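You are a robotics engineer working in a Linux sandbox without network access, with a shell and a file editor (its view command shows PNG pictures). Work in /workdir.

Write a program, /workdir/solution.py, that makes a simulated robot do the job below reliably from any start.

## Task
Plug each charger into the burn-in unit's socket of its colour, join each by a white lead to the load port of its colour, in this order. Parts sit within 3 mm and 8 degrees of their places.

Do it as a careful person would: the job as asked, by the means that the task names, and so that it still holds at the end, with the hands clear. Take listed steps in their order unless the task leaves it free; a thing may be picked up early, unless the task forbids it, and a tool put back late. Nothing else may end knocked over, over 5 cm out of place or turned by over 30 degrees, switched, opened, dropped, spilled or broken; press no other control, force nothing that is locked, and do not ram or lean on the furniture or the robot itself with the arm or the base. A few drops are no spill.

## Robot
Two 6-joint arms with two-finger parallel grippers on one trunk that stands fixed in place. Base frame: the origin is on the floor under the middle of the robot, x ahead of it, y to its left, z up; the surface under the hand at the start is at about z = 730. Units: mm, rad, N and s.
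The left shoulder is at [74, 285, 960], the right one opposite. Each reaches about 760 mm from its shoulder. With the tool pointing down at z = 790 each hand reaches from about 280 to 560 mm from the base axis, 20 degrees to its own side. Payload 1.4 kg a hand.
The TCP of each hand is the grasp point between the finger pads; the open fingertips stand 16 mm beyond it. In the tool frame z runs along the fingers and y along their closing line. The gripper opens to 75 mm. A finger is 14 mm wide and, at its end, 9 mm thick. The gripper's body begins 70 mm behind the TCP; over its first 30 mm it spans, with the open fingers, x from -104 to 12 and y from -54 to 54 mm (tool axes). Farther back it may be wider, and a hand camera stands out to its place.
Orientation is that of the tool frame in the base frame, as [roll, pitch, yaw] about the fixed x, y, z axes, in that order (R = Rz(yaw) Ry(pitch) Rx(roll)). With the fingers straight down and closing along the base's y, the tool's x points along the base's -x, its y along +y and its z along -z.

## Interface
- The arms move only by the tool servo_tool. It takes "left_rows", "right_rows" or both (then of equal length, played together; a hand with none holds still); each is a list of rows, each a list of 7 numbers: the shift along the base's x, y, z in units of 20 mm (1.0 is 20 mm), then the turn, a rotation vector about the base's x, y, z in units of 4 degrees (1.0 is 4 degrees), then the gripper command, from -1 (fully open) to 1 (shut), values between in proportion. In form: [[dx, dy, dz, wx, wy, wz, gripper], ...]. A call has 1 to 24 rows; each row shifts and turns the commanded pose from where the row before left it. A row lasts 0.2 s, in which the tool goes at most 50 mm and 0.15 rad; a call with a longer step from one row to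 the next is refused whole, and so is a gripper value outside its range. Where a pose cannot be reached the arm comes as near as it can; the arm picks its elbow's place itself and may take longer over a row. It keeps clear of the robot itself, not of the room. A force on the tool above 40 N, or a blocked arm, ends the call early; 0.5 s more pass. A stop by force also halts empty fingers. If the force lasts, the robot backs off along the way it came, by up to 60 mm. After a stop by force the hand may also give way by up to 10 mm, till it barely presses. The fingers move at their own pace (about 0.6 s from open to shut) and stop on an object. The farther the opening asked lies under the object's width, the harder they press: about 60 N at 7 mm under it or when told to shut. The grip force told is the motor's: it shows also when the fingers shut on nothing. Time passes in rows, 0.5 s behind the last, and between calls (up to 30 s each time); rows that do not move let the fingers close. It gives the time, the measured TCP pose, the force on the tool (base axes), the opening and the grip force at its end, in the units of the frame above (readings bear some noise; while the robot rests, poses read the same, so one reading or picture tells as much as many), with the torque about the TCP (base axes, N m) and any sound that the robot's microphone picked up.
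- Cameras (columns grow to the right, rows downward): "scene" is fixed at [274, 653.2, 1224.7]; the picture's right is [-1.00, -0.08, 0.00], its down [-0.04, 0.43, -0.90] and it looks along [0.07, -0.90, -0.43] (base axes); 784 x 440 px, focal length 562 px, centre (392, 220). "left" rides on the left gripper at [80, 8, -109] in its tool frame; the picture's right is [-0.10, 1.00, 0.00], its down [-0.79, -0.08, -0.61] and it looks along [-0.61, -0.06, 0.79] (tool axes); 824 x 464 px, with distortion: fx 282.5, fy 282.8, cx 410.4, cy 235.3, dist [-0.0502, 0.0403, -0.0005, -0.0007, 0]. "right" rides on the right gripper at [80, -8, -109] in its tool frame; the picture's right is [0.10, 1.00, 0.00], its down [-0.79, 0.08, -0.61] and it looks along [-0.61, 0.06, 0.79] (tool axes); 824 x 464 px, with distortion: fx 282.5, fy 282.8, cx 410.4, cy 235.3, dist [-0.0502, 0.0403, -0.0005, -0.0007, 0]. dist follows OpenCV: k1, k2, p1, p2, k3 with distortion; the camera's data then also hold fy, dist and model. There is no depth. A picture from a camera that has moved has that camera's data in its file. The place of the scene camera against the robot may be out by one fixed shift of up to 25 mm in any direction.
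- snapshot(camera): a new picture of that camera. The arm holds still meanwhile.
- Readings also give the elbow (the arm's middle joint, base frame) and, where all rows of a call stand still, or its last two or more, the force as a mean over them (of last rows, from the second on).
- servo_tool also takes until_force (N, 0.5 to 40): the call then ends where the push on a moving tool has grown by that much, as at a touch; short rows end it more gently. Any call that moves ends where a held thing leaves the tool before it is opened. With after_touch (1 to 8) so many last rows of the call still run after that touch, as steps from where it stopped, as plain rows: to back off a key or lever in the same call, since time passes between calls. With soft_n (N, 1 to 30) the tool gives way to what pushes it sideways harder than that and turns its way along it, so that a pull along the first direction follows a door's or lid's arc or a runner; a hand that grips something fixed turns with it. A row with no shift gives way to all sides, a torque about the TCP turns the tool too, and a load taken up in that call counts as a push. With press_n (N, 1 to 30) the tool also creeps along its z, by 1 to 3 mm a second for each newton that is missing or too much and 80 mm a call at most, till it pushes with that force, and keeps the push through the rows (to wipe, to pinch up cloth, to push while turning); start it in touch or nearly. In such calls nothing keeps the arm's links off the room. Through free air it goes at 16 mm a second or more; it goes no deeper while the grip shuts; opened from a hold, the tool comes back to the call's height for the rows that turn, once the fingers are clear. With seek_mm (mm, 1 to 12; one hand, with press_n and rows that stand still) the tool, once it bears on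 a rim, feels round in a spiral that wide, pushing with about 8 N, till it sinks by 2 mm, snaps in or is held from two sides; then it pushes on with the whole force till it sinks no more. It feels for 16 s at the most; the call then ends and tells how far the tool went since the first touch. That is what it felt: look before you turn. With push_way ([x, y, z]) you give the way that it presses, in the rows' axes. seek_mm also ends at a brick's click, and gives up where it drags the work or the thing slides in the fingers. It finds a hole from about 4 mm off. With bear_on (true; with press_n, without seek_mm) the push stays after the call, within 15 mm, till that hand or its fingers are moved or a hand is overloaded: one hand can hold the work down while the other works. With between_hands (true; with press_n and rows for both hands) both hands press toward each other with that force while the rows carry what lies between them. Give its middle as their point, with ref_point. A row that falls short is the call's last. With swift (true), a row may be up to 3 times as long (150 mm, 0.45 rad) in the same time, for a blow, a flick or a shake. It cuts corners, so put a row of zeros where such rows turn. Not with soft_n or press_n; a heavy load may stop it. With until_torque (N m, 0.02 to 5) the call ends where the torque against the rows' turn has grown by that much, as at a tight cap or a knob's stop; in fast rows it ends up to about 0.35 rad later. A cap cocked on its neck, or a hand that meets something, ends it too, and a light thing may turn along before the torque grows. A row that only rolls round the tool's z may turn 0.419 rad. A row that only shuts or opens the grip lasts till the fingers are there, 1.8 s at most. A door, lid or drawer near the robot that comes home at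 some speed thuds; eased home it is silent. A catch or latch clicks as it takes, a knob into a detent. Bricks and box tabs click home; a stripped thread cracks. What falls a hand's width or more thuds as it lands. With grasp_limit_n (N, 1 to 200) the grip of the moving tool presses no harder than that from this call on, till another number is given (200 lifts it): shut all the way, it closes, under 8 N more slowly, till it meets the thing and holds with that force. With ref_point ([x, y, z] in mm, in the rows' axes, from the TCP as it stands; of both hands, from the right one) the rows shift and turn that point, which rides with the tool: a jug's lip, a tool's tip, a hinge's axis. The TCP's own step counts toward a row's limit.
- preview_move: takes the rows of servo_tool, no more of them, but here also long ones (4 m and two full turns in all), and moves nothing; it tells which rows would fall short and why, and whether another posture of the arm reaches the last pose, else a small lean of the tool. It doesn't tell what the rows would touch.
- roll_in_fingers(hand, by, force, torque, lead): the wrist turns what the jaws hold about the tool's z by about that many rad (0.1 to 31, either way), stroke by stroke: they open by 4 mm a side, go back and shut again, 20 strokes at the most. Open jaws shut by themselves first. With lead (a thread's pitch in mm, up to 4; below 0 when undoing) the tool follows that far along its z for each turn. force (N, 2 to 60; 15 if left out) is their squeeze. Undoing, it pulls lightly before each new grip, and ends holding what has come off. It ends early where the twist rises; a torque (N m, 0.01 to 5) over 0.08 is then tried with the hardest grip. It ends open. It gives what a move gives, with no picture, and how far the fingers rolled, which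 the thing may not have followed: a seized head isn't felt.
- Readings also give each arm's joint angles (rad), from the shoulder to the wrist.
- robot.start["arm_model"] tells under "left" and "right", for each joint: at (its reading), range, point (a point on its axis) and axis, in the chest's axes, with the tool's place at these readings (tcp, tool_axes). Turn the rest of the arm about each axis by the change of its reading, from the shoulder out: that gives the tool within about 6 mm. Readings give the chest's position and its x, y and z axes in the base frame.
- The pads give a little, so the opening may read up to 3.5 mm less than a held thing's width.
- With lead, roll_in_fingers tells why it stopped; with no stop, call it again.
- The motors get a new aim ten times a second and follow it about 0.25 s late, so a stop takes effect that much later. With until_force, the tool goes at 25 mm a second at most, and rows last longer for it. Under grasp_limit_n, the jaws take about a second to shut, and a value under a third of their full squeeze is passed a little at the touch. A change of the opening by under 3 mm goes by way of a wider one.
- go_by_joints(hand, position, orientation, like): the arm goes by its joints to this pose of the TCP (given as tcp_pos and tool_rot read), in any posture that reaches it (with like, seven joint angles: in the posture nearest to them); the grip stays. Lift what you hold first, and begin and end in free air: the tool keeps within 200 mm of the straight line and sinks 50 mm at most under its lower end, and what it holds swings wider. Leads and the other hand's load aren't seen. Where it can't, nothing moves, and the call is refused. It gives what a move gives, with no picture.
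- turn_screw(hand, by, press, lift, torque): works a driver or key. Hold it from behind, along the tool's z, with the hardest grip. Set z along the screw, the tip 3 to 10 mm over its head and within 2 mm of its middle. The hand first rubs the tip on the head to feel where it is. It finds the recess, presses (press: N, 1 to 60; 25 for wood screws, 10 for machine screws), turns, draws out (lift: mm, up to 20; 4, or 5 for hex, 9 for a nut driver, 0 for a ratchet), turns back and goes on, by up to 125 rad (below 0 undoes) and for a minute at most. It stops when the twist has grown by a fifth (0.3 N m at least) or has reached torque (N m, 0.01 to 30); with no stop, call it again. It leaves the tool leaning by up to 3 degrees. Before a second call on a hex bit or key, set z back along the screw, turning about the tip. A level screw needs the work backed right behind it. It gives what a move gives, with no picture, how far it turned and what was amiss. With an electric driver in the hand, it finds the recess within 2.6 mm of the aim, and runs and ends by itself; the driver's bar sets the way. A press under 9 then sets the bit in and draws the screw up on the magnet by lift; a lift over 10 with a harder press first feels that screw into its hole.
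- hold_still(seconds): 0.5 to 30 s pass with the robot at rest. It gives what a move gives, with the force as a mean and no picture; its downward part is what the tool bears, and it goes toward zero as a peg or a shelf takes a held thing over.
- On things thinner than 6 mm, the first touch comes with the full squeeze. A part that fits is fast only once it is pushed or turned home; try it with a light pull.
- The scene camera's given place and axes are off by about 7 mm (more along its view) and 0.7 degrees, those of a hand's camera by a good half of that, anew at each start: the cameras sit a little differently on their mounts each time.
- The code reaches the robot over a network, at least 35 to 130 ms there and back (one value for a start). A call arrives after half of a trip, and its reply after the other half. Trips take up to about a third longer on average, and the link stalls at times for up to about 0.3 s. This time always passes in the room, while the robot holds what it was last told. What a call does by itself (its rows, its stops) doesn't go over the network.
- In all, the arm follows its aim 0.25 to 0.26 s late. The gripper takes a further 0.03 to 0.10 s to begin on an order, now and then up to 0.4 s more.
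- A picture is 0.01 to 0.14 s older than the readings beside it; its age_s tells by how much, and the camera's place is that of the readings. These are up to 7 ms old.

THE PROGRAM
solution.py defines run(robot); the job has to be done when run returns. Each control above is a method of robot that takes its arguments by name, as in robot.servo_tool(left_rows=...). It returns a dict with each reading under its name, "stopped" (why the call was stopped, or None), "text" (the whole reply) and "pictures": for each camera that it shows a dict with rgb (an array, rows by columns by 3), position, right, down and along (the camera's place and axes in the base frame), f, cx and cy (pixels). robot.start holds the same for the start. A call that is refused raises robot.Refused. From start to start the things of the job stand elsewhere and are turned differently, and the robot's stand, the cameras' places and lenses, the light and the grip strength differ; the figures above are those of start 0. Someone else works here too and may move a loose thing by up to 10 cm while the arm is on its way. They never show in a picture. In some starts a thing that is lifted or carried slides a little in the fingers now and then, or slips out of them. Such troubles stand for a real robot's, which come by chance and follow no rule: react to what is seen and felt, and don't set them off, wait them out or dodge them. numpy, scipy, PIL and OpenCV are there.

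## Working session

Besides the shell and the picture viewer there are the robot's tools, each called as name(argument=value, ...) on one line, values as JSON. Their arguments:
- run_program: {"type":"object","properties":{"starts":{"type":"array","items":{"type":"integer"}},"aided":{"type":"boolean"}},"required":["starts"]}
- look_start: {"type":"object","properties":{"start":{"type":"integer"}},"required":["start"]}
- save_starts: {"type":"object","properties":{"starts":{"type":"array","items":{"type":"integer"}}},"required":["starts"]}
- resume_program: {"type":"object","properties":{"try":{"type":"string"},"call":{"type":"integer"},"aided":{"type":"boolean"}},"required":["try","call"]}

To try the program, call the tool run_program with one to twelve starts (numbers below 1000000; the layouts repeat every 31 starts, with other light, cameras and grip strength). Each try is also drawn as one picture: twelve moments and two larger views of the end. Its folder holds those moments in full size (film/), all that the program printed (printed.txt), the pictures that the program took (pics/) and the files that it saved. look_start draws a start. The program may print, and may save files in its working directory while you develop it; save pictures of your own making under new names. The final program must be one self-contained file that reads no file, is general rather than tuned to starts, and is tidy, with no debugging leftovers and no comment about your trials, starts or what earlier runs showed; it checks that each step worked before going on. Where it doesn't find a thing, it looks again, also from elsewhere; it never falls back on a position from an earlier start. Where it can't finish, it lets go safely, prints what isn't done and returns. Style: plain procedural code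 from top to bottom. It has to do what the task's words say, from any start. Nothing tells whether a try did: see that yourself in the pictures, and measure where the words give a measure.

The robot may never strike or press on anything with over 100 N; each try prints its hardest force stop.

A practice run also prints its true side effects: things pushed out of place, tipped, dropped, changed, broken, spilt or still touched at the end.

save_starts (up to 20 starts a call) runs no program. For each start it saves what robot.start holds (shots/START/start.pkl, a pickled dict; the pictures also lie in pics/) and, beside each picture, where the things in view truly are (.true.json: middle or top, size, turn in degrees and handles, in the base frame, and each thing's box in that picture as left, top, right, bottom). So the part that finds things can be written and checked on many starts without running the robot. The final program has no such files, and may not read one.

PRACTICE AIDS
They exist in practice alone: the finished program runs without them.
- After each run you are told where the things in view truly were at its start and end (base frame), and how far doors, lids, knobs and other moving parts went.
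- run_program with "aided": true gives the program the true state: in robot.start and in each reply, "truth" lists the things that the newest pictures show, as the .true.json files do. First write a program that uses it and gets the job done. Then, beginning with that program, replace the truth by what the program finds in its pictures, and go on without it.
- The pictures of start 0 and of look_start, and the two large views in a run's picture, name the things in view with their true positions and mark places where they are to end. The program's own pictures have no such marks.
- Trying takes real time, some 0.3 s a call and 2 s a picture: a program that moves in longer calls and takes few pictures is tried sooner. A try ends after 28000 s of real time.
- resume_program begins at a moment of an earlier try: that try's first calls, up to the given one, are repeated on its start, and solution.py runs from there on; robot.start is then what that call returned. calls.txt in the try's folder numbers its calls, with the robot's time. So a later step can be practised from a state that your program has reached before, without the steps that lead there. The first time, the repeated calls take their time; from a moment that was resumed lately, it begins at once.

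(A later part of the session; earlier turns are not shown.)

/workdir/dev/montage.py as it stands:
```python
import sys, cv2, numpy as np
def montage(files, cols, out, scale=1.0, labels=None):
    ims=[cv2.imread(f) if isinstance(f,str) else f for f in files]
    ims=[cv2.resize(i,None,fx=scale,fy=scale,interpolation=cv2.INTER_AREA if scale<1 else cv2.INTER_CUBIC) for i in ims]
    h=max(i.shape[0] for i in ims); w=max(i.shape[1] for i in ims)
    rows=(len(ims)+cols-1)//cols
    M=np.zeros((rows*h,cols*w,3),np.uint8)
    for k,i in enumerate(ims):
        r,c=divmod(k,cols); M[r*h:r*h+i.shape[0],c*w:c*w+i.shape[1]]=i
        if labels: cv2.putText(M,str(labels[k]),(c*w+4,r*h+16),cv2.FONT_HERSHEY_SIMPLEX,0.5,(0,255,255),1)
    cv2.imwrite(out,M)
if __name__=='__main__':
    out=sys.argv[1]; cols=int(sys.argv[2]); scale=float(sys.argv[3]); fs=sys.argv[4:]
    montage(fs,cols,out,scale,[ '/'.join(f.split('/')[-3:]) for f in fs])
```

View /workdir/dev/m.png

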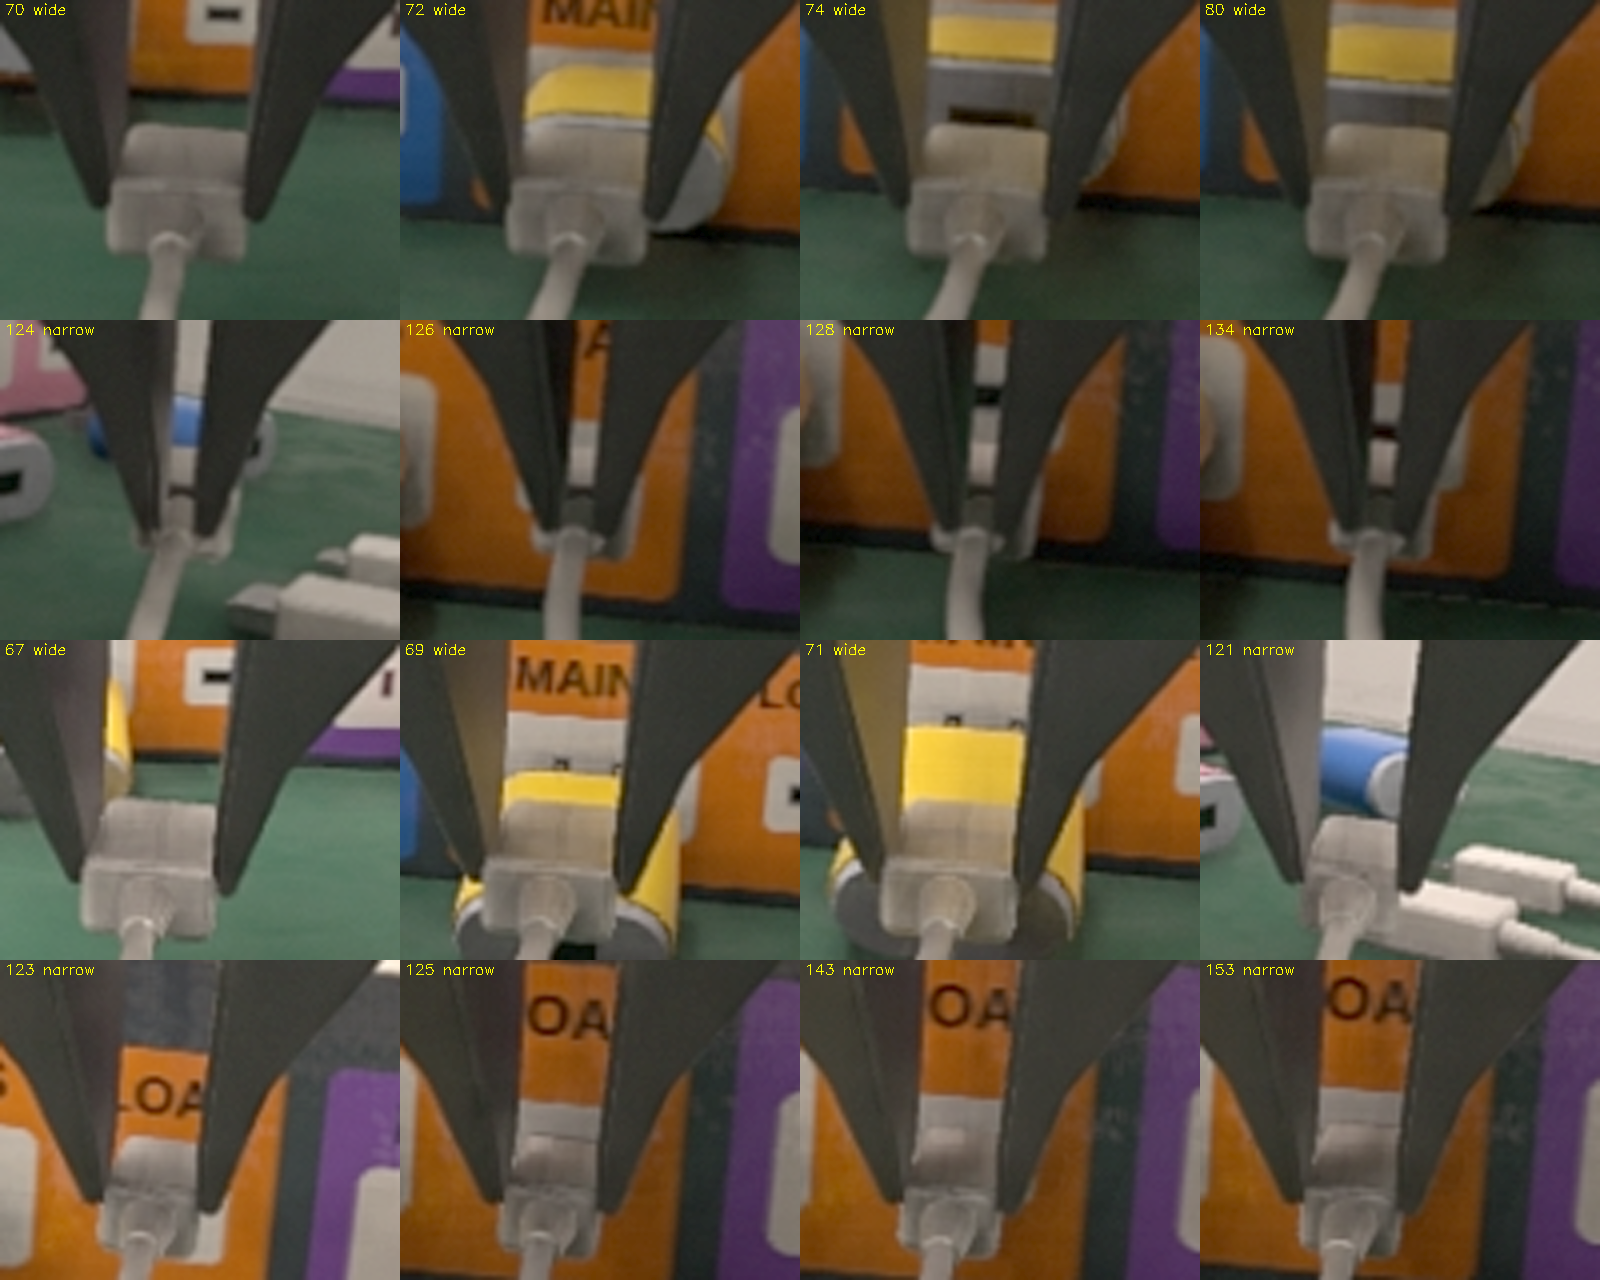

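```bash
cd /workdir; ls; ls dev runs; wc dev/*.py; cat dev/vis.py
```

```text
dev
pics
runs
shots
solution.py
start0
dev:
a.png
a1.png
a1narrow.png
a1wide.png
a6.png
a6narrow.png
a6wide.png
b.png
ctl.py
dv.py
exp.py
fitparts.py
fitplugs.py
fitunit.py
fitunit2.py
kin.py
lib0.py
m.png
montage.py
o1.txt
o2.txt
rec.py
t1.py
t2.py
t3.py
t4.py
t5.py
unitviews.pkl
v0.py
views_005_start1.pkl
views_005_start6.pkl
vis.py

runs:
002_start1
003_start0
005_start1
005_start6
006_start0
006_start1
006_start6
007_start1
008_start1
008_start6
009_start0
009_start1
009_start6
010_start0
010_start1
010_start6
011_start0
011_start1
011_start6
012_start0
012_start1
012_start6
  147   743  5711 dev/ctl.py
   19    53  1020 dev/dv.py
   96   254  5676 dev/exp.py
   63   194  3525 dev/fitparts.py
   50   147  2495 dev/fitplugs.py
   77   201  3986 dev/fitunit.py
   48   147  2556 dev/fitunit2.py
   30    66  1274 dev/kin.py
   12    38   723 dev/lib0.py
   14    64   832 dev/montage.py
   36   132  1544 dev/rec.py
   17    52  1029 dev/t1.py
   27    70  1109 dev/t2.py
   23    58  1022 dev/t3.py
   24    89  1258 dev/t4.py
   12    38   590 dev/t5.py
   34   109  1827 dev/v0.py
  285  1862 13475 dev/vis.py
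 1014  4317 49652 total
import cv2
import numpy as np
from scipy.spatial.transform import Rotation

# ---------------------------------------------------------------- poses

def pose(shift=(0, 0, 0), turn=(0, 0, 0)):
    """A 4 x 4 pose from a shift (mm) and a rotation vector (degrees)."""
    T = np.eye(4)
    T[:3, :3] = Rotation.from_rotvec(np.array(turn, float), degrees=True).as_matrix()
    T[:3, 3] = shift
    return T


def inv(T):
    return np.linalg.inv(T)


def apply(T, points):
    return np.asarray(points, float) @ T[:3, :3].T + T[:3, 3]


def six(T):
    """Shift and rotation vector of a pose, as six numbers."""
    return np.r_[T[:3, 3], Rotation.from_matrix(T[:3, :3]).as_rotvec(degrees=True)]


def unit_length(v):
    return v / np.maximum(np.linalg.norm(v, axis=-1, keepdims=True), 1e-9)

# ---------------------------------------------------------------- pictures

def project(pic, points):
    """Pixels of points given in the camera's frame."""
    z = np.maximum(points[..., 2], 5.0)
    x, y = np.clip(points[..., 0] / z, -3, 3), np.clip(points[..., 1] / z, -3, 3)
    k1, k2, p1, p2, k3 = pic["dist"]
    r2 = x * x + y * y
    radial = 1 + r2 * (k1 + r2 * (k2 + r2 * k3))
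    u = x * radial + 2 * p1 * x * y + p2 * (r2 + 2 * x * x)
    v = y * radial + p1 * (r2 + 2 * y * y) + 2 * p2 * x * y
    return np.stack([pic["f"] * u + pic["cx"] - 0.5, pic["fy"] * v + pic["cy"] - 0.5], -1)


def rays(pic, pixels):
    """Directions of sight through pixels, in the camera's frame."""
    lens = np.array([[pic["f"], 0, pic["cx"] - 0.5], [0, pic["fy"], pic["cy"] - 0.5], [0, 0, 1]])
    flat = cv2.undistortPoints(np.array(pixels, float).reshape(-1, 1, 2), lens, np.array(pic["dist"], float))
    return np.c_[flat.reshape(-1, 2), np.ones(len(flat))]


def sample(image, pixels):
    """Values of an image at a two-dimensional array of pixels."""
    pixels = pixels.astype(np.float32)
    return cv2.remap(image, pixels[..., 0], pixels[..., 1], cv2.INTER_CUBIC, borderMode=cv2.BORDER_REPLICATE)


def in_picture(pic, pixels, margin=3):
    rows, columns = pic["rgb"].shape[:2]
    return np.all((pixels >= margin) & (pixels < [columns - margin, rows - margin]), axis=-1)


def add_layers(pic):
    """Grey images in each of which one kind of surface stands out bright."""
    rgb = cv2.GaussianBlur(pic["rgb"].astype(np.float32), (0, 0), 0.6)
    r, g, b = cv2.split(rgb)
    low, high = np.minimum(np.minimum(r, g), b), np.maximum(np.maximum(r, g), b)
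    pic["layers"] = {"white": low, "bright": high, "dark": -high,
                     "yellow": r - b, "orange": r - b, "pink": r - g, "purple": b - g, "blue": b - g}

# ---------------------------------------------------------------- outlines

def rectangle(x, y, z, width, height, corner, step, hole=False):
    """Points on the straight sides of a rectangle across x, and their outward directions."""
    points, outward = [], []
    for side in (-1, 1):
        for length, along, out in ((width, (0, 1, 0), (0, 0, side * height / 2)), (height, (0, 0, 1), (0, side * width / 2, 0))):
            n = max(2, round((length - 2 * corner) / step))
            t = ((np.arange(n) + 0.5) / n - 0.5) * (length - 2 * corner)
            points.append(np.add((x, y, z), out) + np.outer(t, along))
            outward.append(np.tile(np.sign(out), (n, 1)))
    return np.vstack(points), np.vstack(outward) * (-1.0 if hole else 1.0)


def flat_edges(pic, T, points, outward):
    """Edges that are drawn on a face across x: their points and their outward directions in the picture."""
    here = project(pic, apply(T, points))
    along = project(pic, apply(T, points + 0.1 * np.cross(outward, (1, 0, 0)))) - here
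    out = project(pic, apply(T, points + 0.1 * outward)) - here
    normals = unit_length(along[:, ::-1] * (1, -1))
    return points, normals * np.sign(np.sum(normals * out, 1))[:, None]


def silhouette(pic, T, vertices, step=1.5):
    """The outline of a convex body: its points and their outward directions in the picture."""
    pixels = project(pic, apply(T, vertices))
    ring = cv2.convexHull(pixels.astype(np.float32), returnPoints=False).ravel()
    sides = np.roll(pixels[ring], -1, 0) - pixels[ring]
    lengths = np.linalg.norm(sides, axis=1)
    ends = np.cumsum(lengths)
    at = np.linspace(0, ends[-1], int(np.clip(ends[-1] / step, 12, 300)), endpoint=False)
    k = np.searchsorted(ends, at, side="right")
    rest = ((ends[k] - at) / lengths[k])[:, None]
    points = vertices[ring[k]] * rest + vertices[np.roll(ring, -1)[k]] * (1 - rest)
    return points, unit_length(sides[k][:, ::-1] * (1, -1))


def rounded_body(rings, width, height, corner):
    """Vertices of a body along x with a rounded cross-section; rings holds (x, inset)."""
    angles = np.radians(np.linspace(0, 90, 7 if corner > 4 else 4))
    vertices = []
    for x, inset in rings:
        radius = max(corner - inset, 0.0)
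        y = width / 2 - inset - radius + radius * np.cos(angles)
        z = height / 2 - inset - radius + radius * np.sin(angles)
        vertices += [np.c_[np.full(len(y), x), sy * y, sz * z] for sy in (-1, 1) for sz in (-1, 1)]
    return np.vstack(vertices)


def find_edges(pic, layer, pixels, normals, reach):
    """For each outline point: how far out the layer drops most steeply, and by how much per pixel."""
    steps = np.arange(-reach - 1, reach + 1.01, 0.5)
    profile = sample(pic["layers"][layer], pixels[:, None] + steps[:, None] * normals[:, None])
    drop = profile[:, :-2] - profile[:, 2:]
    peak = (drop[:, 1:-1] >= drop[:, :-2]) & (drop[:, 1:-1] > drop[:, 2:])
    steps = steps[2:-2]
    merit = drop[:, 1:-1] * peak * (1 - 0.5 * (steps / reach) ** 2)
    if layer == "white":
        merit = merit / (profile[:, 4:] + 10)
    k = np.argmax(merit, axis=1)
    i = np.arange(len(k))
    before, top, after = drop[i, k], drop[i, k + 1], drop[i, k + 2]
    between = np.clip(0.5 * (before - after) / np.minimum(before - 2 * top + after, -1e-6), -1, 1)
    return steps[k] + 0.5 * between, top * peak[i, k] * in_picture(pic, pixels)


def fit(pic, outline, T, expected, spread, reaches):
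    """Refine the pose T of a thing in the camera's frame till its outline lies on the picture's edges.

    The thing is expected at a pose, give or take spread (mm and degrees, in its own axes).
    Returns the pose and the share of the outline that agrees with the picture.
    """
    nudges = [pose(v[:3], v[3:]) for v in 0.01 * np.eye(6)]
    spread = np.array(spread, float)
    for reach in reaches:
        points, normals, targets, weights, shown = [], [], [], [], 0
        for layer, X, N in outline(pic, T):
            if len(X):
                pixels = project(pic, apply(T, X))
                shift, drop = find_edges(pic, layer, pixels, N, reach)
                shown += in_picture(pic, pixels).sum()
                points.append(X), normals.append(N), targets.append(pixels + shift[:, None] * N)
                weights.append(np.clip((drop - 2.5) / 6, 0, 1))
        X, N, target, weight = np.vstack(points), np.vstack(normals), np.vstack(targets), np.concatenate(weights)
        for scale in (reach / 2, reach / 4, max(reach / 6, 0.35)):
            pixels = project(pic, apply(T, X))
            miss = np.sum((target - pixels) * N, 1)
            J = np.stack([np.sum((project(pic, apply(T @ d, X)) - pixels) * N, 1) / 0.01 for d in nudges], 1)
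            w = weight / (1 + (miss / scale) ** 2) ** 2
            step = np.linalg.solve(J.T @ (J * w[:, None]) + np.diag(spread ** -2),
                                   J.T @ (w * miss) - six(inv(expected) @ T) / spread ** 2)
            T = T @ pose(step[:3], step[3:])
    return T, np.sum(weight * (np.abs(miss) < 0.7)) / max(shown, 1)

# ---------------------------------------------------------------- the things' shapes

BAY_PITCH = 104.0
LOAD_OFFSET = -48.1
PORT_HEIGHT = 26.7
BAYS = [(2 - k) * BAY_PITCH for k in range(5)]
HUES = {"orange": 22, "yellow": 48, "blue": 220, "purple": 275, "pink": 340}
CHARGER_LENGTH = 44.1
PLUG_LENGTH = 25.0
SIZES = {"charger": (38.0, 20.0), "wide": (17.0, 11.0), "narrow": (13.0, 10.0)}


def joined(pieces):
    return np.vstack([p[0] for p in pieces]), np.vstack([p[1] for p in pieces])


PLATE_EDGES = joined([edge for y in BAYS for edge in (
    rectangle(0, y, PORT_HEIGHT, 46.4, 26.5, 4.5, 4), rectangle(0, y + LOAD_OFFSET, PORT_HEIGHT, 20.5, 16.2, 3, 3),
    rectangle(0, y - 6.35, PORT_HEIGHT, 2.7, 7.6, 1, 3, True), rectangle(0, y + 6.35, PORT_HEIGHT, 2.7, 7.6, 1, 3, True),
    rectangle(0, y + LOAD_OFFSET, PORT_HEIGHT, 9.65, 3.6, 1.2, 2, True))]
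    + [(np.array([(0, y, PORT_HEIGHT + 47.6) for y in range(-284, 250, 7)]), np.tile((0, 0, -1.0), (77, 1)))])
PANEL_EDGES = joined([rectangle(0, y - 18.1, PORT_HEIGHT + 4.15, 96.2, 52.0, 5, 6) for y in BAYS])
CHARGER_BODY = rounded_body([(0, 2), (-0.6, 0.6), (-2, 0), (3 - CHARGER_LENGTH, 0)], 39.1, 20.1, 10.05)
CHARGER_CAP = rounded_body([(3 - CHARGER_LENGTH, 1.3), (0.5 - CHARGER_LENGTH, 1.3), (-CHARGER_LENGTH, 1.8)], 39.1, 20.1, 10.05)
CHARGER_PORT = rectangle(-CHARGER_LENGTH, 0, 0, 13.0, 5.3, 0.7, 0.7, True)
PLUG_RINGS = [(0, 1.5), (-0.45, 0.45), (-1.5, 0), (1.5 - PLUG_LENGTH, 0), (0.45 - PLUG_LENGTH, 0.45), (-PLUG_LENGTH, 1.5)]
PLUG_BODIES = {kind: rounded_body(PLUG_RINGS, *SIZES[kind], 1.5) for kind in ("wide", "narrow")}
FINGER = np.array([(6.5, 0, 16), (6.5, 2.6, 16), (-6.5, 0, 16), (-6.5, 2.6, 16), (-21, 0, -8), (8.5, 0, -8), (8.5, 8, -8)])


def unit_outline(pic, T):
    return [("white", *flat_edges(pic, T, *PLATE_EDGES)), ("bright", *flat_edges(pic, T, *PANEL_EDGES))]


def charger_outline(colour):
    def outline(pic, T):
        X, N = silhouette(pic, T, CHARGER_BODY)
        body = X[:, 0] > 3.5 - CHARGER_LENGTH
        if inv(T)[0, 3] > -CHARGER_LENGTH - 10:
            return [(colour, X, N)]
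        Y, M = silhouette(pic, T, CHARGER_CAP)
        cap = Y[:, 0] < 0.6 - CHARGER_LENGTH
        return [(colour, X[body], N[body]), ("white", Y[cap], M[cap]), ("white", *flat_edges(pic, T, *CHARGER_PORT))]
    return outline


def plug_outline(kind):
    def outline(pic, T):
        X, N = silhouette(pic, T, PLUG_BODIES[kind], 1.0)
        return [("white", X, N)]
    return outline


def finger_outline(opening):
    def outline(pic, T):
        edges = [silhouette(pic, T, (FINGER + (0, opening / 2, 0)) * (1, side, 1), 0.7) for side in (-1, 1)]
        return [("dark", X[X[:, 2] > -5], N[X[:, 2] > -5]) for X, N in edges]
    return outline


def slide_onto(pic, outline, T, span):
    """Shift a pose across the picture, by up to span pixels, to where its outline meets the most edges."""
    grid = np.mgrid[-span:span + 1:2, -span:span + 1:2].reshape(2, -1).T
    score = np.zeros(len(grid))
    for layer, X, N in outline(pic, T):
        pixels = project(pic, apply(T, X))
        seen = in_picture(pic, pixels)
        if seen.any():
            spots = pixels[seen][None] + grid[:, None]
            image = pic["layers"][layer]
            score += np.clip(sample(image, spots - 1.2 * N[seen]) - sample(image, spots + 1.2 * N[seen]), -10, 20).sum(1)
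    shift = grid[np.argmax(score)]
    return pose(turn=np.degrees([-shift[1] / pic["f"], shift[0] / pic["f"], 0])) @ T


def told_camera(pic):
    """The camera's pose in the base frame, as the robot tells it."""
    T = pose(pic["position"])
    T[:3, :3] = Rotation.from_matrix(np.column_stack([pic["right"], pic["down"], pic["along"]])).as_matrix()
    return T


def socket_plates(pic, facing):
    """Middles, in the camera's frame, of the pale plates that show two slots."""
    found = []
    for level in np.geomspace(30, 220, 14):
        contours, tree = cv2.findContours(np.uint8(pic["layers"]["white"] > level), cv2.RETR_CCOMP, cv2.CHAIN_APPROX_NONE)
        holes = np.bincount(tree[0][:, 3] + 1, minlength=len(contours) + 1)[1:] if contours else []
        for k in np.flatnonzero(np.equal(holes, 2)):
            sight = rays(pic, contours[k])
            hull = cv2.convexHull(np.float32(sight[:, :2]))
            area = cv2.contourArea(np.float32(sight[:, :2]))
            if area * pic["f"] ** 2 > 200 and area > 0.9 * cv2.contourArea(hull):
                m = cv2.moments(hull)
                ray = np.array([m["m10"] / m["m00"], m["m01"] / m["m00"], 1])
                place = ray * np.sqrt(1130 * abs(ray @ facing) / area)
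                if all(np.linalg.norm(place - other) > 40 for other in found):
                    found.append(place)
    return found


def search_unit(pic):
    """The unit's pose in the camera's frame, found without knowing where it stands, and how well it fits."""
    ahead, left, up = told_camera(pic)[:3, :3]
    plates = sorted(socket_plates(pic, ahead), key=lambda p: -p @ left)
    best = (None, 0.0)
    for k, first in enumerate(plates):
        for last in plates[k + 1:]:
            apart = np.linalg.norm(first - last) / BAY_PITCH
            bays = round(apart)
            y = unit_length(first - last)
            if not 1 <= bays <= 4 or abs(apart / bays - 1) > 0.12 or y @ left < 0.85:
                continue
            T = np.eye(4)
            x = unit_length(np.cross(y, up))
            T[:3, :3] = np.column_stack([x, y, np.cross(x, y)])
            for bay in BAYS[:5 - bays]:
                T[:3, 3] = first * bays / apart - T[:3, :3] @ (0, bay, PORT_HEIGHT)
                result = fit(pic, unit_outline, T, T, (30, 30, 30, 5, 5, 8), (5, 3, 2, 1.5))
                best = max(best, result, key=lambda r: r[1])
    return best
```

```bash
cd /workdir; cat dev/ctl.py; cat dev/rec.py; cat dev/exp.py; cat dev/dv.py
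```

```text
# ---------------------------------------------------------------- arms

TILT = 30.0


def tool_pose(shift, tilt=TILT, yaw=0.0):
    """The tool with its fingers down, leaning ahead by tilt."""
    return pose(shift, (0, 0, yaw)) @ pose(turn=(0, 180 - tilt, 0))


def take_readings(arm, reply):
    name = arm["name"]
    arm["read"] = pose(reply[name + "_tcp_pos"])
    arm["read"][:3, :3] = Rotation.from_euler("xyz", reply[name + "_tool_rot"]).as_matrix()
    arm["opening"] = reply[name + "_grip_width"]
    arm["force"] = np.array(reply[name + "_contact_force"])
    arm["angles"] = np.array(reply[name + "_joint angles"])


def new_arm(robot, name):
    arm = {"robot": robot, "name": name, "grip": -1.0, "fixes": []}
    take_readings(arm, robot.start)
    arm["aim"] = arm["read"].copy()
    return arm


def play(arm, rows, **options):
    reply = arm["robot"].servo_tool(**{arm["name"] + "_rows": rows}, **options)
    take_readings(arm, reply)
    return reply


def go_base(arm, goal, step=30.0, rest=1, **options):
    """Go straight to a pose in the base frame; False if the move was stopped."""
    shift = goal[:3, 3] - arm["aim"][:3, 3]
    turn = six(goal @ inv(arm["aim"]))[3:]
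    n = int(min(24 - rest, max(1, np.ceil(np.linalg.norm(shift) / step), np.ceil(np.linalg.norm(turn) / 6))))
    rows = [[*(shift / n / 20), *(turn / n / 4), arm["grip"]]] * n + [[0] * 6 + [arm["grip"]]] * rest
    reply = play(arm, rows, **options)
    arm["aim"] = arm["read"].copy() if reply["stopped"] else goal.copy()
    return not reply["stopped"]


def follow(arm, goals, **options):
    """Go through poses in the base frame, one a row."""
    rows = []
    for goal in goals:
        shift, turn = goal[:3, 3] - arm["aim"][:3, 3], six(goal @ inv(arm["aim"]))[3:]
        n = int(1 + max(np.linalg.norm(shift) / 30, np.linalg.norm(turn) / 6))
        rows += [[*shift / n / 20, *turn / n / 4, arm["grip"]]] * n
        arm["aim"] = goal
    reply = play(arm, rows, **options)
    if reply["stopped"]:
        arm["aim"] = arm["read"].copy()
    return not reply["stopped"]


def set_opening(arm, opening, **options):
    arm["grip"] = float(np.clip(1 - opening / 37.5, -1, 1))
    play(arm, [[0] * 6 + [arm["grip"]]] * 2, **options)


def note_fix(arm, true):
    """Remember where the tool truly was at this reading, and from all such pairs how the unit is turned."""
    arm["fixes"].append((arm["read"], true))
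    read, seen = (np.array([complex(*pair[k][:2, 3]) for pair in arm["fixes"]]) for k in (0, 1))
    by_sight = np.exp(1j * np.radians(six(true @ inv(arm["read"]))[5]))
    by_travel = np.vdot(read - read.mean(), seen - seen.mean())
    arm["heading"] = pose(turn=(0, 0, np.degrees(np.angle(by_travel + 3000 * by_sight))))[:3, :3]


def in_unit(arm, T=None):
    """Where the tool truly is in the unit's frame at a reading (by default the newest one)."""
    T = arm["read"] if T is None else T
    read, true = arm["fixes"][-1]
    result = pose(true[:3, 3] + arm["heading"] @ (T[:3, 3] - read[:3, 3]))
    result[:3, :3] = true[:3, :3] @ read[:3, :3].T @ T[:3, :3]
    return result


def in_base(arm, T):
    """The reading at which the tool truly stands at a pose in the unit's frame."""
    read, true = arm["fixes"][-1]
    result = pose(read[:3, 3] + arm["heading"].T @ (T[:3, 3] - true[:3, 3]))
    result[:3, :3] = read[:3, :3] @ true[:3, :3].T @ T[:3, :3]
    return result


def go(arm, goal, **options):
    return go_base(arm, in_base(arm, goal), **options)


def photo(arm):
    pic = dict(arm["robot"].snapshot(camera=arm["name"])["pictures"][arm["name"]])
    add_layers(pic)
    return pic


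def look(arm):
    """A picture, with the camera's pose in the unit's frame as the unit's face shows it."""
    pic = photo(arm)
    expected = inv(in_unit(arm) @ arm["mount"])
    T, share = fit(pic, unit_outline, slide_onto(pic, unit_outline, expected, 24), expected, (15, 15, 15, 2, 2, 2), (6, 4, 4, 3, 3, 2, 1.5))
    pic["fixed"] = share > 0.25
    pic["note"] = (round(share, 2), six(expected @ inv(T)))
    if pic["fixed"]:
        note_fix(arm, inv(T) @ inv(arm["mount"]))
    pic["camera"] = in_unit(arm) @ arm["mount"]
    return pic


def get_bearings(arm):
    side = 1 if arm["name"] == "left" else -1
    go_base(arm, tool_pose((380, 190 * side, 890), 50, -30 * (side > 0)), rest=3)
    pic = photo(arm)
    told = inv(told_camera(pic)) @ arm["read"]
    outline = finger_outline(arm["opening"])
    T, share = fit(pic, outline, slide_onto(pic, outline, told, 30), told, (8, 8, 8, 0.3, 0.3, 0.3), (4, 3, 2, 1.5))
    arm["mount"] = inv(T)
    U, q = search_unit(pic)
    note_fix(arm, inv(U) @ T)
    pic["camera"] = inv(U)
    return pic


STIFFNESS = np.array([300, 300, 300, 300, 12, 12, 12]) * 1000.0


def chain(arm, angles):
    """The tool's pose at these joint angles, and each joint's axis with a point on it."""
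    model = arm["robot"].start["arm_model"][arm["name"]]
    T, axes, points = np.eye(4), [], []
    for angle, at, point, axis in zip(angles, model["at"], model["point"], model["axis"]):
        axes.append(T[:3, :3] @ axis), points.append(apply(T, point))
        T = T @ pose(point, np.degrees(angle - at) * np.array(axis)) @ pose(-np.array(point))
    tool = pose(model["tcp"])
    tool[:3, :3] = np.transpose(model["tool_axes"])
    return T @ tool, np.array(axes), np.array(points)


def wound_up(arm, force, tip):
    """How far the command must lead the tool, in tool axes, for its soft joints to push with a force at a tip."""
    tool, axes, points = chain(arm, arm["angles"])
    torques = np.cross(axes, apply(tool, tip) - points) @ force
    torques[2] = 0
    return inv(tool) @ chain(arm, arm["angles"] + torques / STIFFNESS)[0]

import pickle, time, os
np.set_printoptions(precision=2, suppress=True, linewidth=200)
class Rec:
    def __init__(s,robot):
        s.robot=robot; s.start=robot.start; s.Refused=robot.Refused; s.log=[]; s.n=0; s.t=0; s.moved=None
    def __getattr__(s,name):
        f=getattr(s.robot,name)
        def call(**k):
            r=f(**k); s.n+=1; s.last=r; s.t=r.get('time_s',s.t); s.moved=r if name!='snapshot' else s.moved
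            s.log.append((name,k,{a:(b if a!='pictures' else {c:{x:y for x,y in p.items() if x!='rgb'} for c,p in b.items()}) for a,b in r.items()}))
            return r
        return call
def save_state(name,rb,**k):
    arms=k['arms']; k['arms']={h:{x:y for x,y in a.items() if x!='robot'} for h,a in arms.items()}
    pickle.dump(k,open(name+'.pkl','wb')); print('STATE',name,'call',rb.n)
def load_state(f,rb):
    k=pickle.load(open(f,'rb'))
    for a in k['arms'].values(): a['robot']=rb
    return k
def run(robot):
    rb=Rec(robot)
    try: work(rb)
    finally: pickle.dump((dict(rb.start,pictures=None),rb.log),open('log.pkl','wb'))
def truth(rb,name):
    return [(t['centre'],t.get('yaw'),t.get('tilt')) for t in rb.last.get('truth',[]) if name in t['name']]
def short(r,h='right'):
    return '| '.join(l for l in r['text'].split('\n') if not l.startswith(('left_','right_','chest','right joints','left joints')))

LOG=[]
def P_(*a):
    if not LOG: LOG.append(open('out.txt','w'))
    print(*a,file=LOG[0],flush=True)
def note(rb):
    t=short(rb.moved).split('| ',1)
    return t[1] if len(t)>1 else ''

TIPS={'charger':16,'wide':10,'narrow':7}
GR={'charger':tool_pose((-35,0,9),40),'wide':tool_pose((-23,0,12.7),40),'narrow':tool_pose((-26.5,0,12.6),45)}
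def take(rb,R,kind,o,P,name):
    W,H=SIZES[kind]; G=GR[kind]
    R['grip']=1-(W+15)/37.5
    for up in (55,25,8,0,0):
        go(R,pose((0,0,up))@P@G,rest=2,step=30 if up==55 else 10)
        pic=look(R); E=inv(pic['camera'])@P
        T,q=fit(pic,o,slide_onto(pic,o,E,24 if up==55 else 6),E,(20,20,.3,.5,.5,10),(4,3,2,1.5))
        if up>20: P=pic['camera']@T
        off=six(inv(P)@in_unit(R)@inv(G))
        P_(rb.n,'part %.2f %.2f'%(q,pic['note'][0]),six(pic['camera']@T),'tool off',off,R['force'],name())
        if up==0 and np.abs(off[:3]).max()<1.5: break
    set_opening(R,0); P_(R['opening'],note(rb))
    held=six(G@inv(in_unit(R))@P)
    part=dict(kind=kind,o=o,held=inv(G)@pose((held[0],-0.2,held[2]),(0,held[4],0)),G=G,name=name)
    go(R,pose((0,0,28))@P@G); see(rb,R,part,np.eye(4))
    return part
def see(rb,R,part,S,tag=''):
    TIP=pose((TIPS[part['kind']],0,0)); o=part['o']
    pre=six(inv(S)@in_unit(R)@part['held']@TIP)
    pic=look(R); E=inv(R['mount'])@part['held']
    T,q=fit(pic,o,slide_onto(pic,o,E,2),E,(2,2,2,2,3,2) if part['kind']=='charger' else (.3,.5,1,.2,1,.1),(3,2,1.5))
    part['held']=R['mount']@T; e=six(inv(S)@pic['camera']@T@TIP)
    REC.append(dict(pic={k:v for k,v in pic.items() if k!='layers'},S=S,T=T,kind=part['kind'],tag=tag,mount=R['mount'],G=part['G'],n=rb.n,truth=part['name']()))
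    P_(rb.n,tag,'q %.2f %.2f'%(q,pic['note'][0]),'held',six(part['G']@part['held']),'TIP',e,'F',R['force'],rb.moved['right_ft_torque'][1],part['name'](),note(rb))
    return e
REC=[]
def insert(rb,R,part,S):
    full=TIPS[part['kind']]; TIP=pose((full,0,0))
    def cmd(x,y=0,z=0,F=0,w=(0,0,0)):
        tip=part['held']@TIP
        return in_base(R,S@pose((x,y,z),w)@inv(tip))@wound_up(R,F*R['heading'][0],tip[:3,3])
    go_base(R,cmd(-25,0,8),rest=2); e=see(rb,R,part,S)
    side=1 if R['angles'][0]>0 else -1
    follow(R,[cmd(-12,7*side)]*2+[cmd(-10,3*side),cmd(-9),cmd(-7),cmd(-5),cmd(-5)]); e=see(rb,R,part,S)
    goal=R['aim'].copy(); H=R['heading']
    def shifted(T,d): return pose(H.T@np.array(d,float))@T
    goal=shifted(goal,-e[:3]+(-1,0,0)); rng=np.random.default_rng(1); want=np.zeros(2)
    def at(x,y=0,z=0,F=0): return shifted(goal,(x,y,z))@wound_up(R,F*H[0],(part['held']@TIP)[:3,3])
    for k in range(16):
        follow(R,[at(-5),at(-7,7*side),at(-7,7*side),at(-7,3*side),at(-6),at(-4),at(-2),at(0),at(0,F=1),at(0,F=2),at(0,0,1,3),at(0,0,-1,4),at(0,F=4)]); e=see(rb,R,part,S,'peck')
        if e[0]>1.5: break
        want=rng.normal(size=2)*(0.4,0.7)*(k>1)
        goal=shifted(goal,np.r_[0,want-e[1:3]]*0.8)
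    if e[0]>1.5:
        F=4
        for k in range(12):
            x=e[0]; x1=min(x+2,full)
            follow(R,[cmd(x,F=F+1),cmd(x1,0,1,F=F+2),cmd(x1,0,-1,F=F+3),cmd(x1,F=F+3)]); F+=3; e=see(rb,R,part,S,'push %d'%F)
            if (e[0]>full-2.5 and F>=12 and e[0]-x<0.3) or F>20: break
            if e[0]-x>2: F=max(2,F-3)
        follow(R,[cmd(e[0],F=F*(1-j/4)) for j in range(1,5)]+[cmd(e[0])]); e=see(rb,R,part,S,'relax')
        follow(R,[cmd(e[0])]*2); e=see(rb,R,part,S,'relax')
    set_opening(R,SIZES[part['kind']][0]+12); P_(note(rb))
    go(R,pose((-20,0,30))@in_unit(R),step=10); pic=look(R); P_(rb.n,part['name']())
    pickle.dump(REC,open('rec.pkl','wb'))
    return pic
def things(rb,name): return [t for t in rb.last['truth'] if t['name'].startswith(name)]
def work(rb):
    arms={h:new_arm(rb,h) for h in ('left','right')}
    L,R=arms['left'],arms['right']
    go_base(L,tool_pose((300,330,970),0))
    pic=get_bearings(R)
    key=int(rb.start['truth'][0]['centre'][0])
    if key==513:
      for x,z,tl in ((340,750,40),(300,750,40),(300,750,20),(300,810,20),(300,810,0),(270,750,0),(270,810,0),(340,810,40),(370,810,40),(300,850,0),(340,850,20)):
        T=tool_pose((x,-200,z),tl)
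        r=rb.preview_move(right_rows=[[*(T[:3,3]-R['aim'][:3,3])/20,*six(T@inv(R['aim']))[3:]/4,-1]]); P_(x,z,tl,r['text'][:300])
    U=pose({1:(520.2,-162,730),6:(569.6,-111.4,730),0:(571.3,-111.8,730)}[{433:1,502:6,513:0}[key]])
    def lying(t,d,z): 
        P=inv(U)@pose(t['centre'],(0,0,t['yaw']+90))@pose((d,0,0)); return pose((P[0,3],P[1,3],z),(0,0,six(P)[5]))
    def tr(name,near=None):
        def f():
            ts=things(rb,name)
            if near is not None: ts=sorted(ts,key=lambda t:np.linalg.norm(apply(inv(U),t['centre'])-in_unit(R)[:3,3]))
            return (apply(inv(U),ts[0]['centre']),ts[0]['yaw']+90,ts[0].get('tilt')) if ts else None
        return f
    t=[t for t in rb.start['truth'] if 'yellow' in t['name']][0]
    o=charger_outline('yellow')
    part=take(rb,R,'charger',o,lying(t,14,10),tr('yellow'))
    S=pose((0,BAYS[2],PORT_HEIGHT)); pic=insert(rb,R,part,S)
    E=inv(pic['camera'])@S; T,q=fit(pic,o,slide_onto(pic,o,E,4),E,(2,2,2,2,3,2),(3,2,1.5)); C=pic['camera']@T; P_('charger',q,six(inv(S)@C))
    save_state('s1',rb,arms=arms)
    t=[t for t in rb.start['truth'] if 'wide' in t['name']][2]
    go(R,tool_pose((-120,0,80),40))
    part=take(rb,R,'wide',plug_outline('wide'),lying(t,12.5,5.5),tr('wide',1))
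    insert(rb,R,part,C@pose((-CHARGER_LENGTH,0,0)))
    go(R,tool_pose((-140,-30,100),0),rest=2); look(R)
    P_([(t['name'],t['centre'],t.get('yaw'),t.get('tilt')) for t in things(rb,'narrow')])
    save_state('s2',rb,arms=arms)
    t=min(things(rb,'narrow'),key=lambda t:abs(apply(inv(U),t['centre'])[1]+45))
    part=take(rb,R,'narrow',plug_outline('narrow'),lying(t,14,5),tr('narrow',1))
    insert(rb,R,part,S@pose((0,LOAD_OFFSET,0)))
    go(R,tool_pose((-140,-30,100),0),rest=2); look(R)
import sys,json,pickle,glob
sys.path.insert(0,'/workdir/dev')
from vis import *
from montage import montage
np.set_printoptions(precision=2, suppress=True, linewidth=200)
def load(f):
    d=json.load(open(f[:-4]+'.json')); d['rgb']=cv2.imread(f)[:,:,::-1].copy()
    for k in ('position','right','down','along'): d[k]=np.array(d[k],float)
    add_layers(d); return d
def overlay(pic,items,s=6,pad=14,size=None,gamma=0.8):
    P=[project(pic,apply(T,X)) for T,X in items]
    A=np.vstack(P); A=A[in_picture(pic,A,0)]
    lo=np.maximum(A.min(0)-pad,0).astype(int); hi=(A.max(0)+pad).astype(int)
    im=pic['rgb'][lo[1]:hi[1],lo[0]:hi[0],::-1]
    if size: s=min(size[0]/im.shape[1],size[1]/im.shape[0])
    im=cv2.resize((255*(im/255.)**gamma).astype('u1'),None,fx=s,fy=s,interpolation=cv2.INTER_CUBIC)
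    for k,p in enumerate(P):
        for u in p: cv2.circle(im,tuple((((u-lo+0.5)*s-0.5)*16).astype(int).tolist()),16,[(0,0,255),(255,255,0),(0,255,0),(255,0,255)][k%4],-1,cv2.LINE_AA,4)
    return im[::-1,::-1].copy()
```

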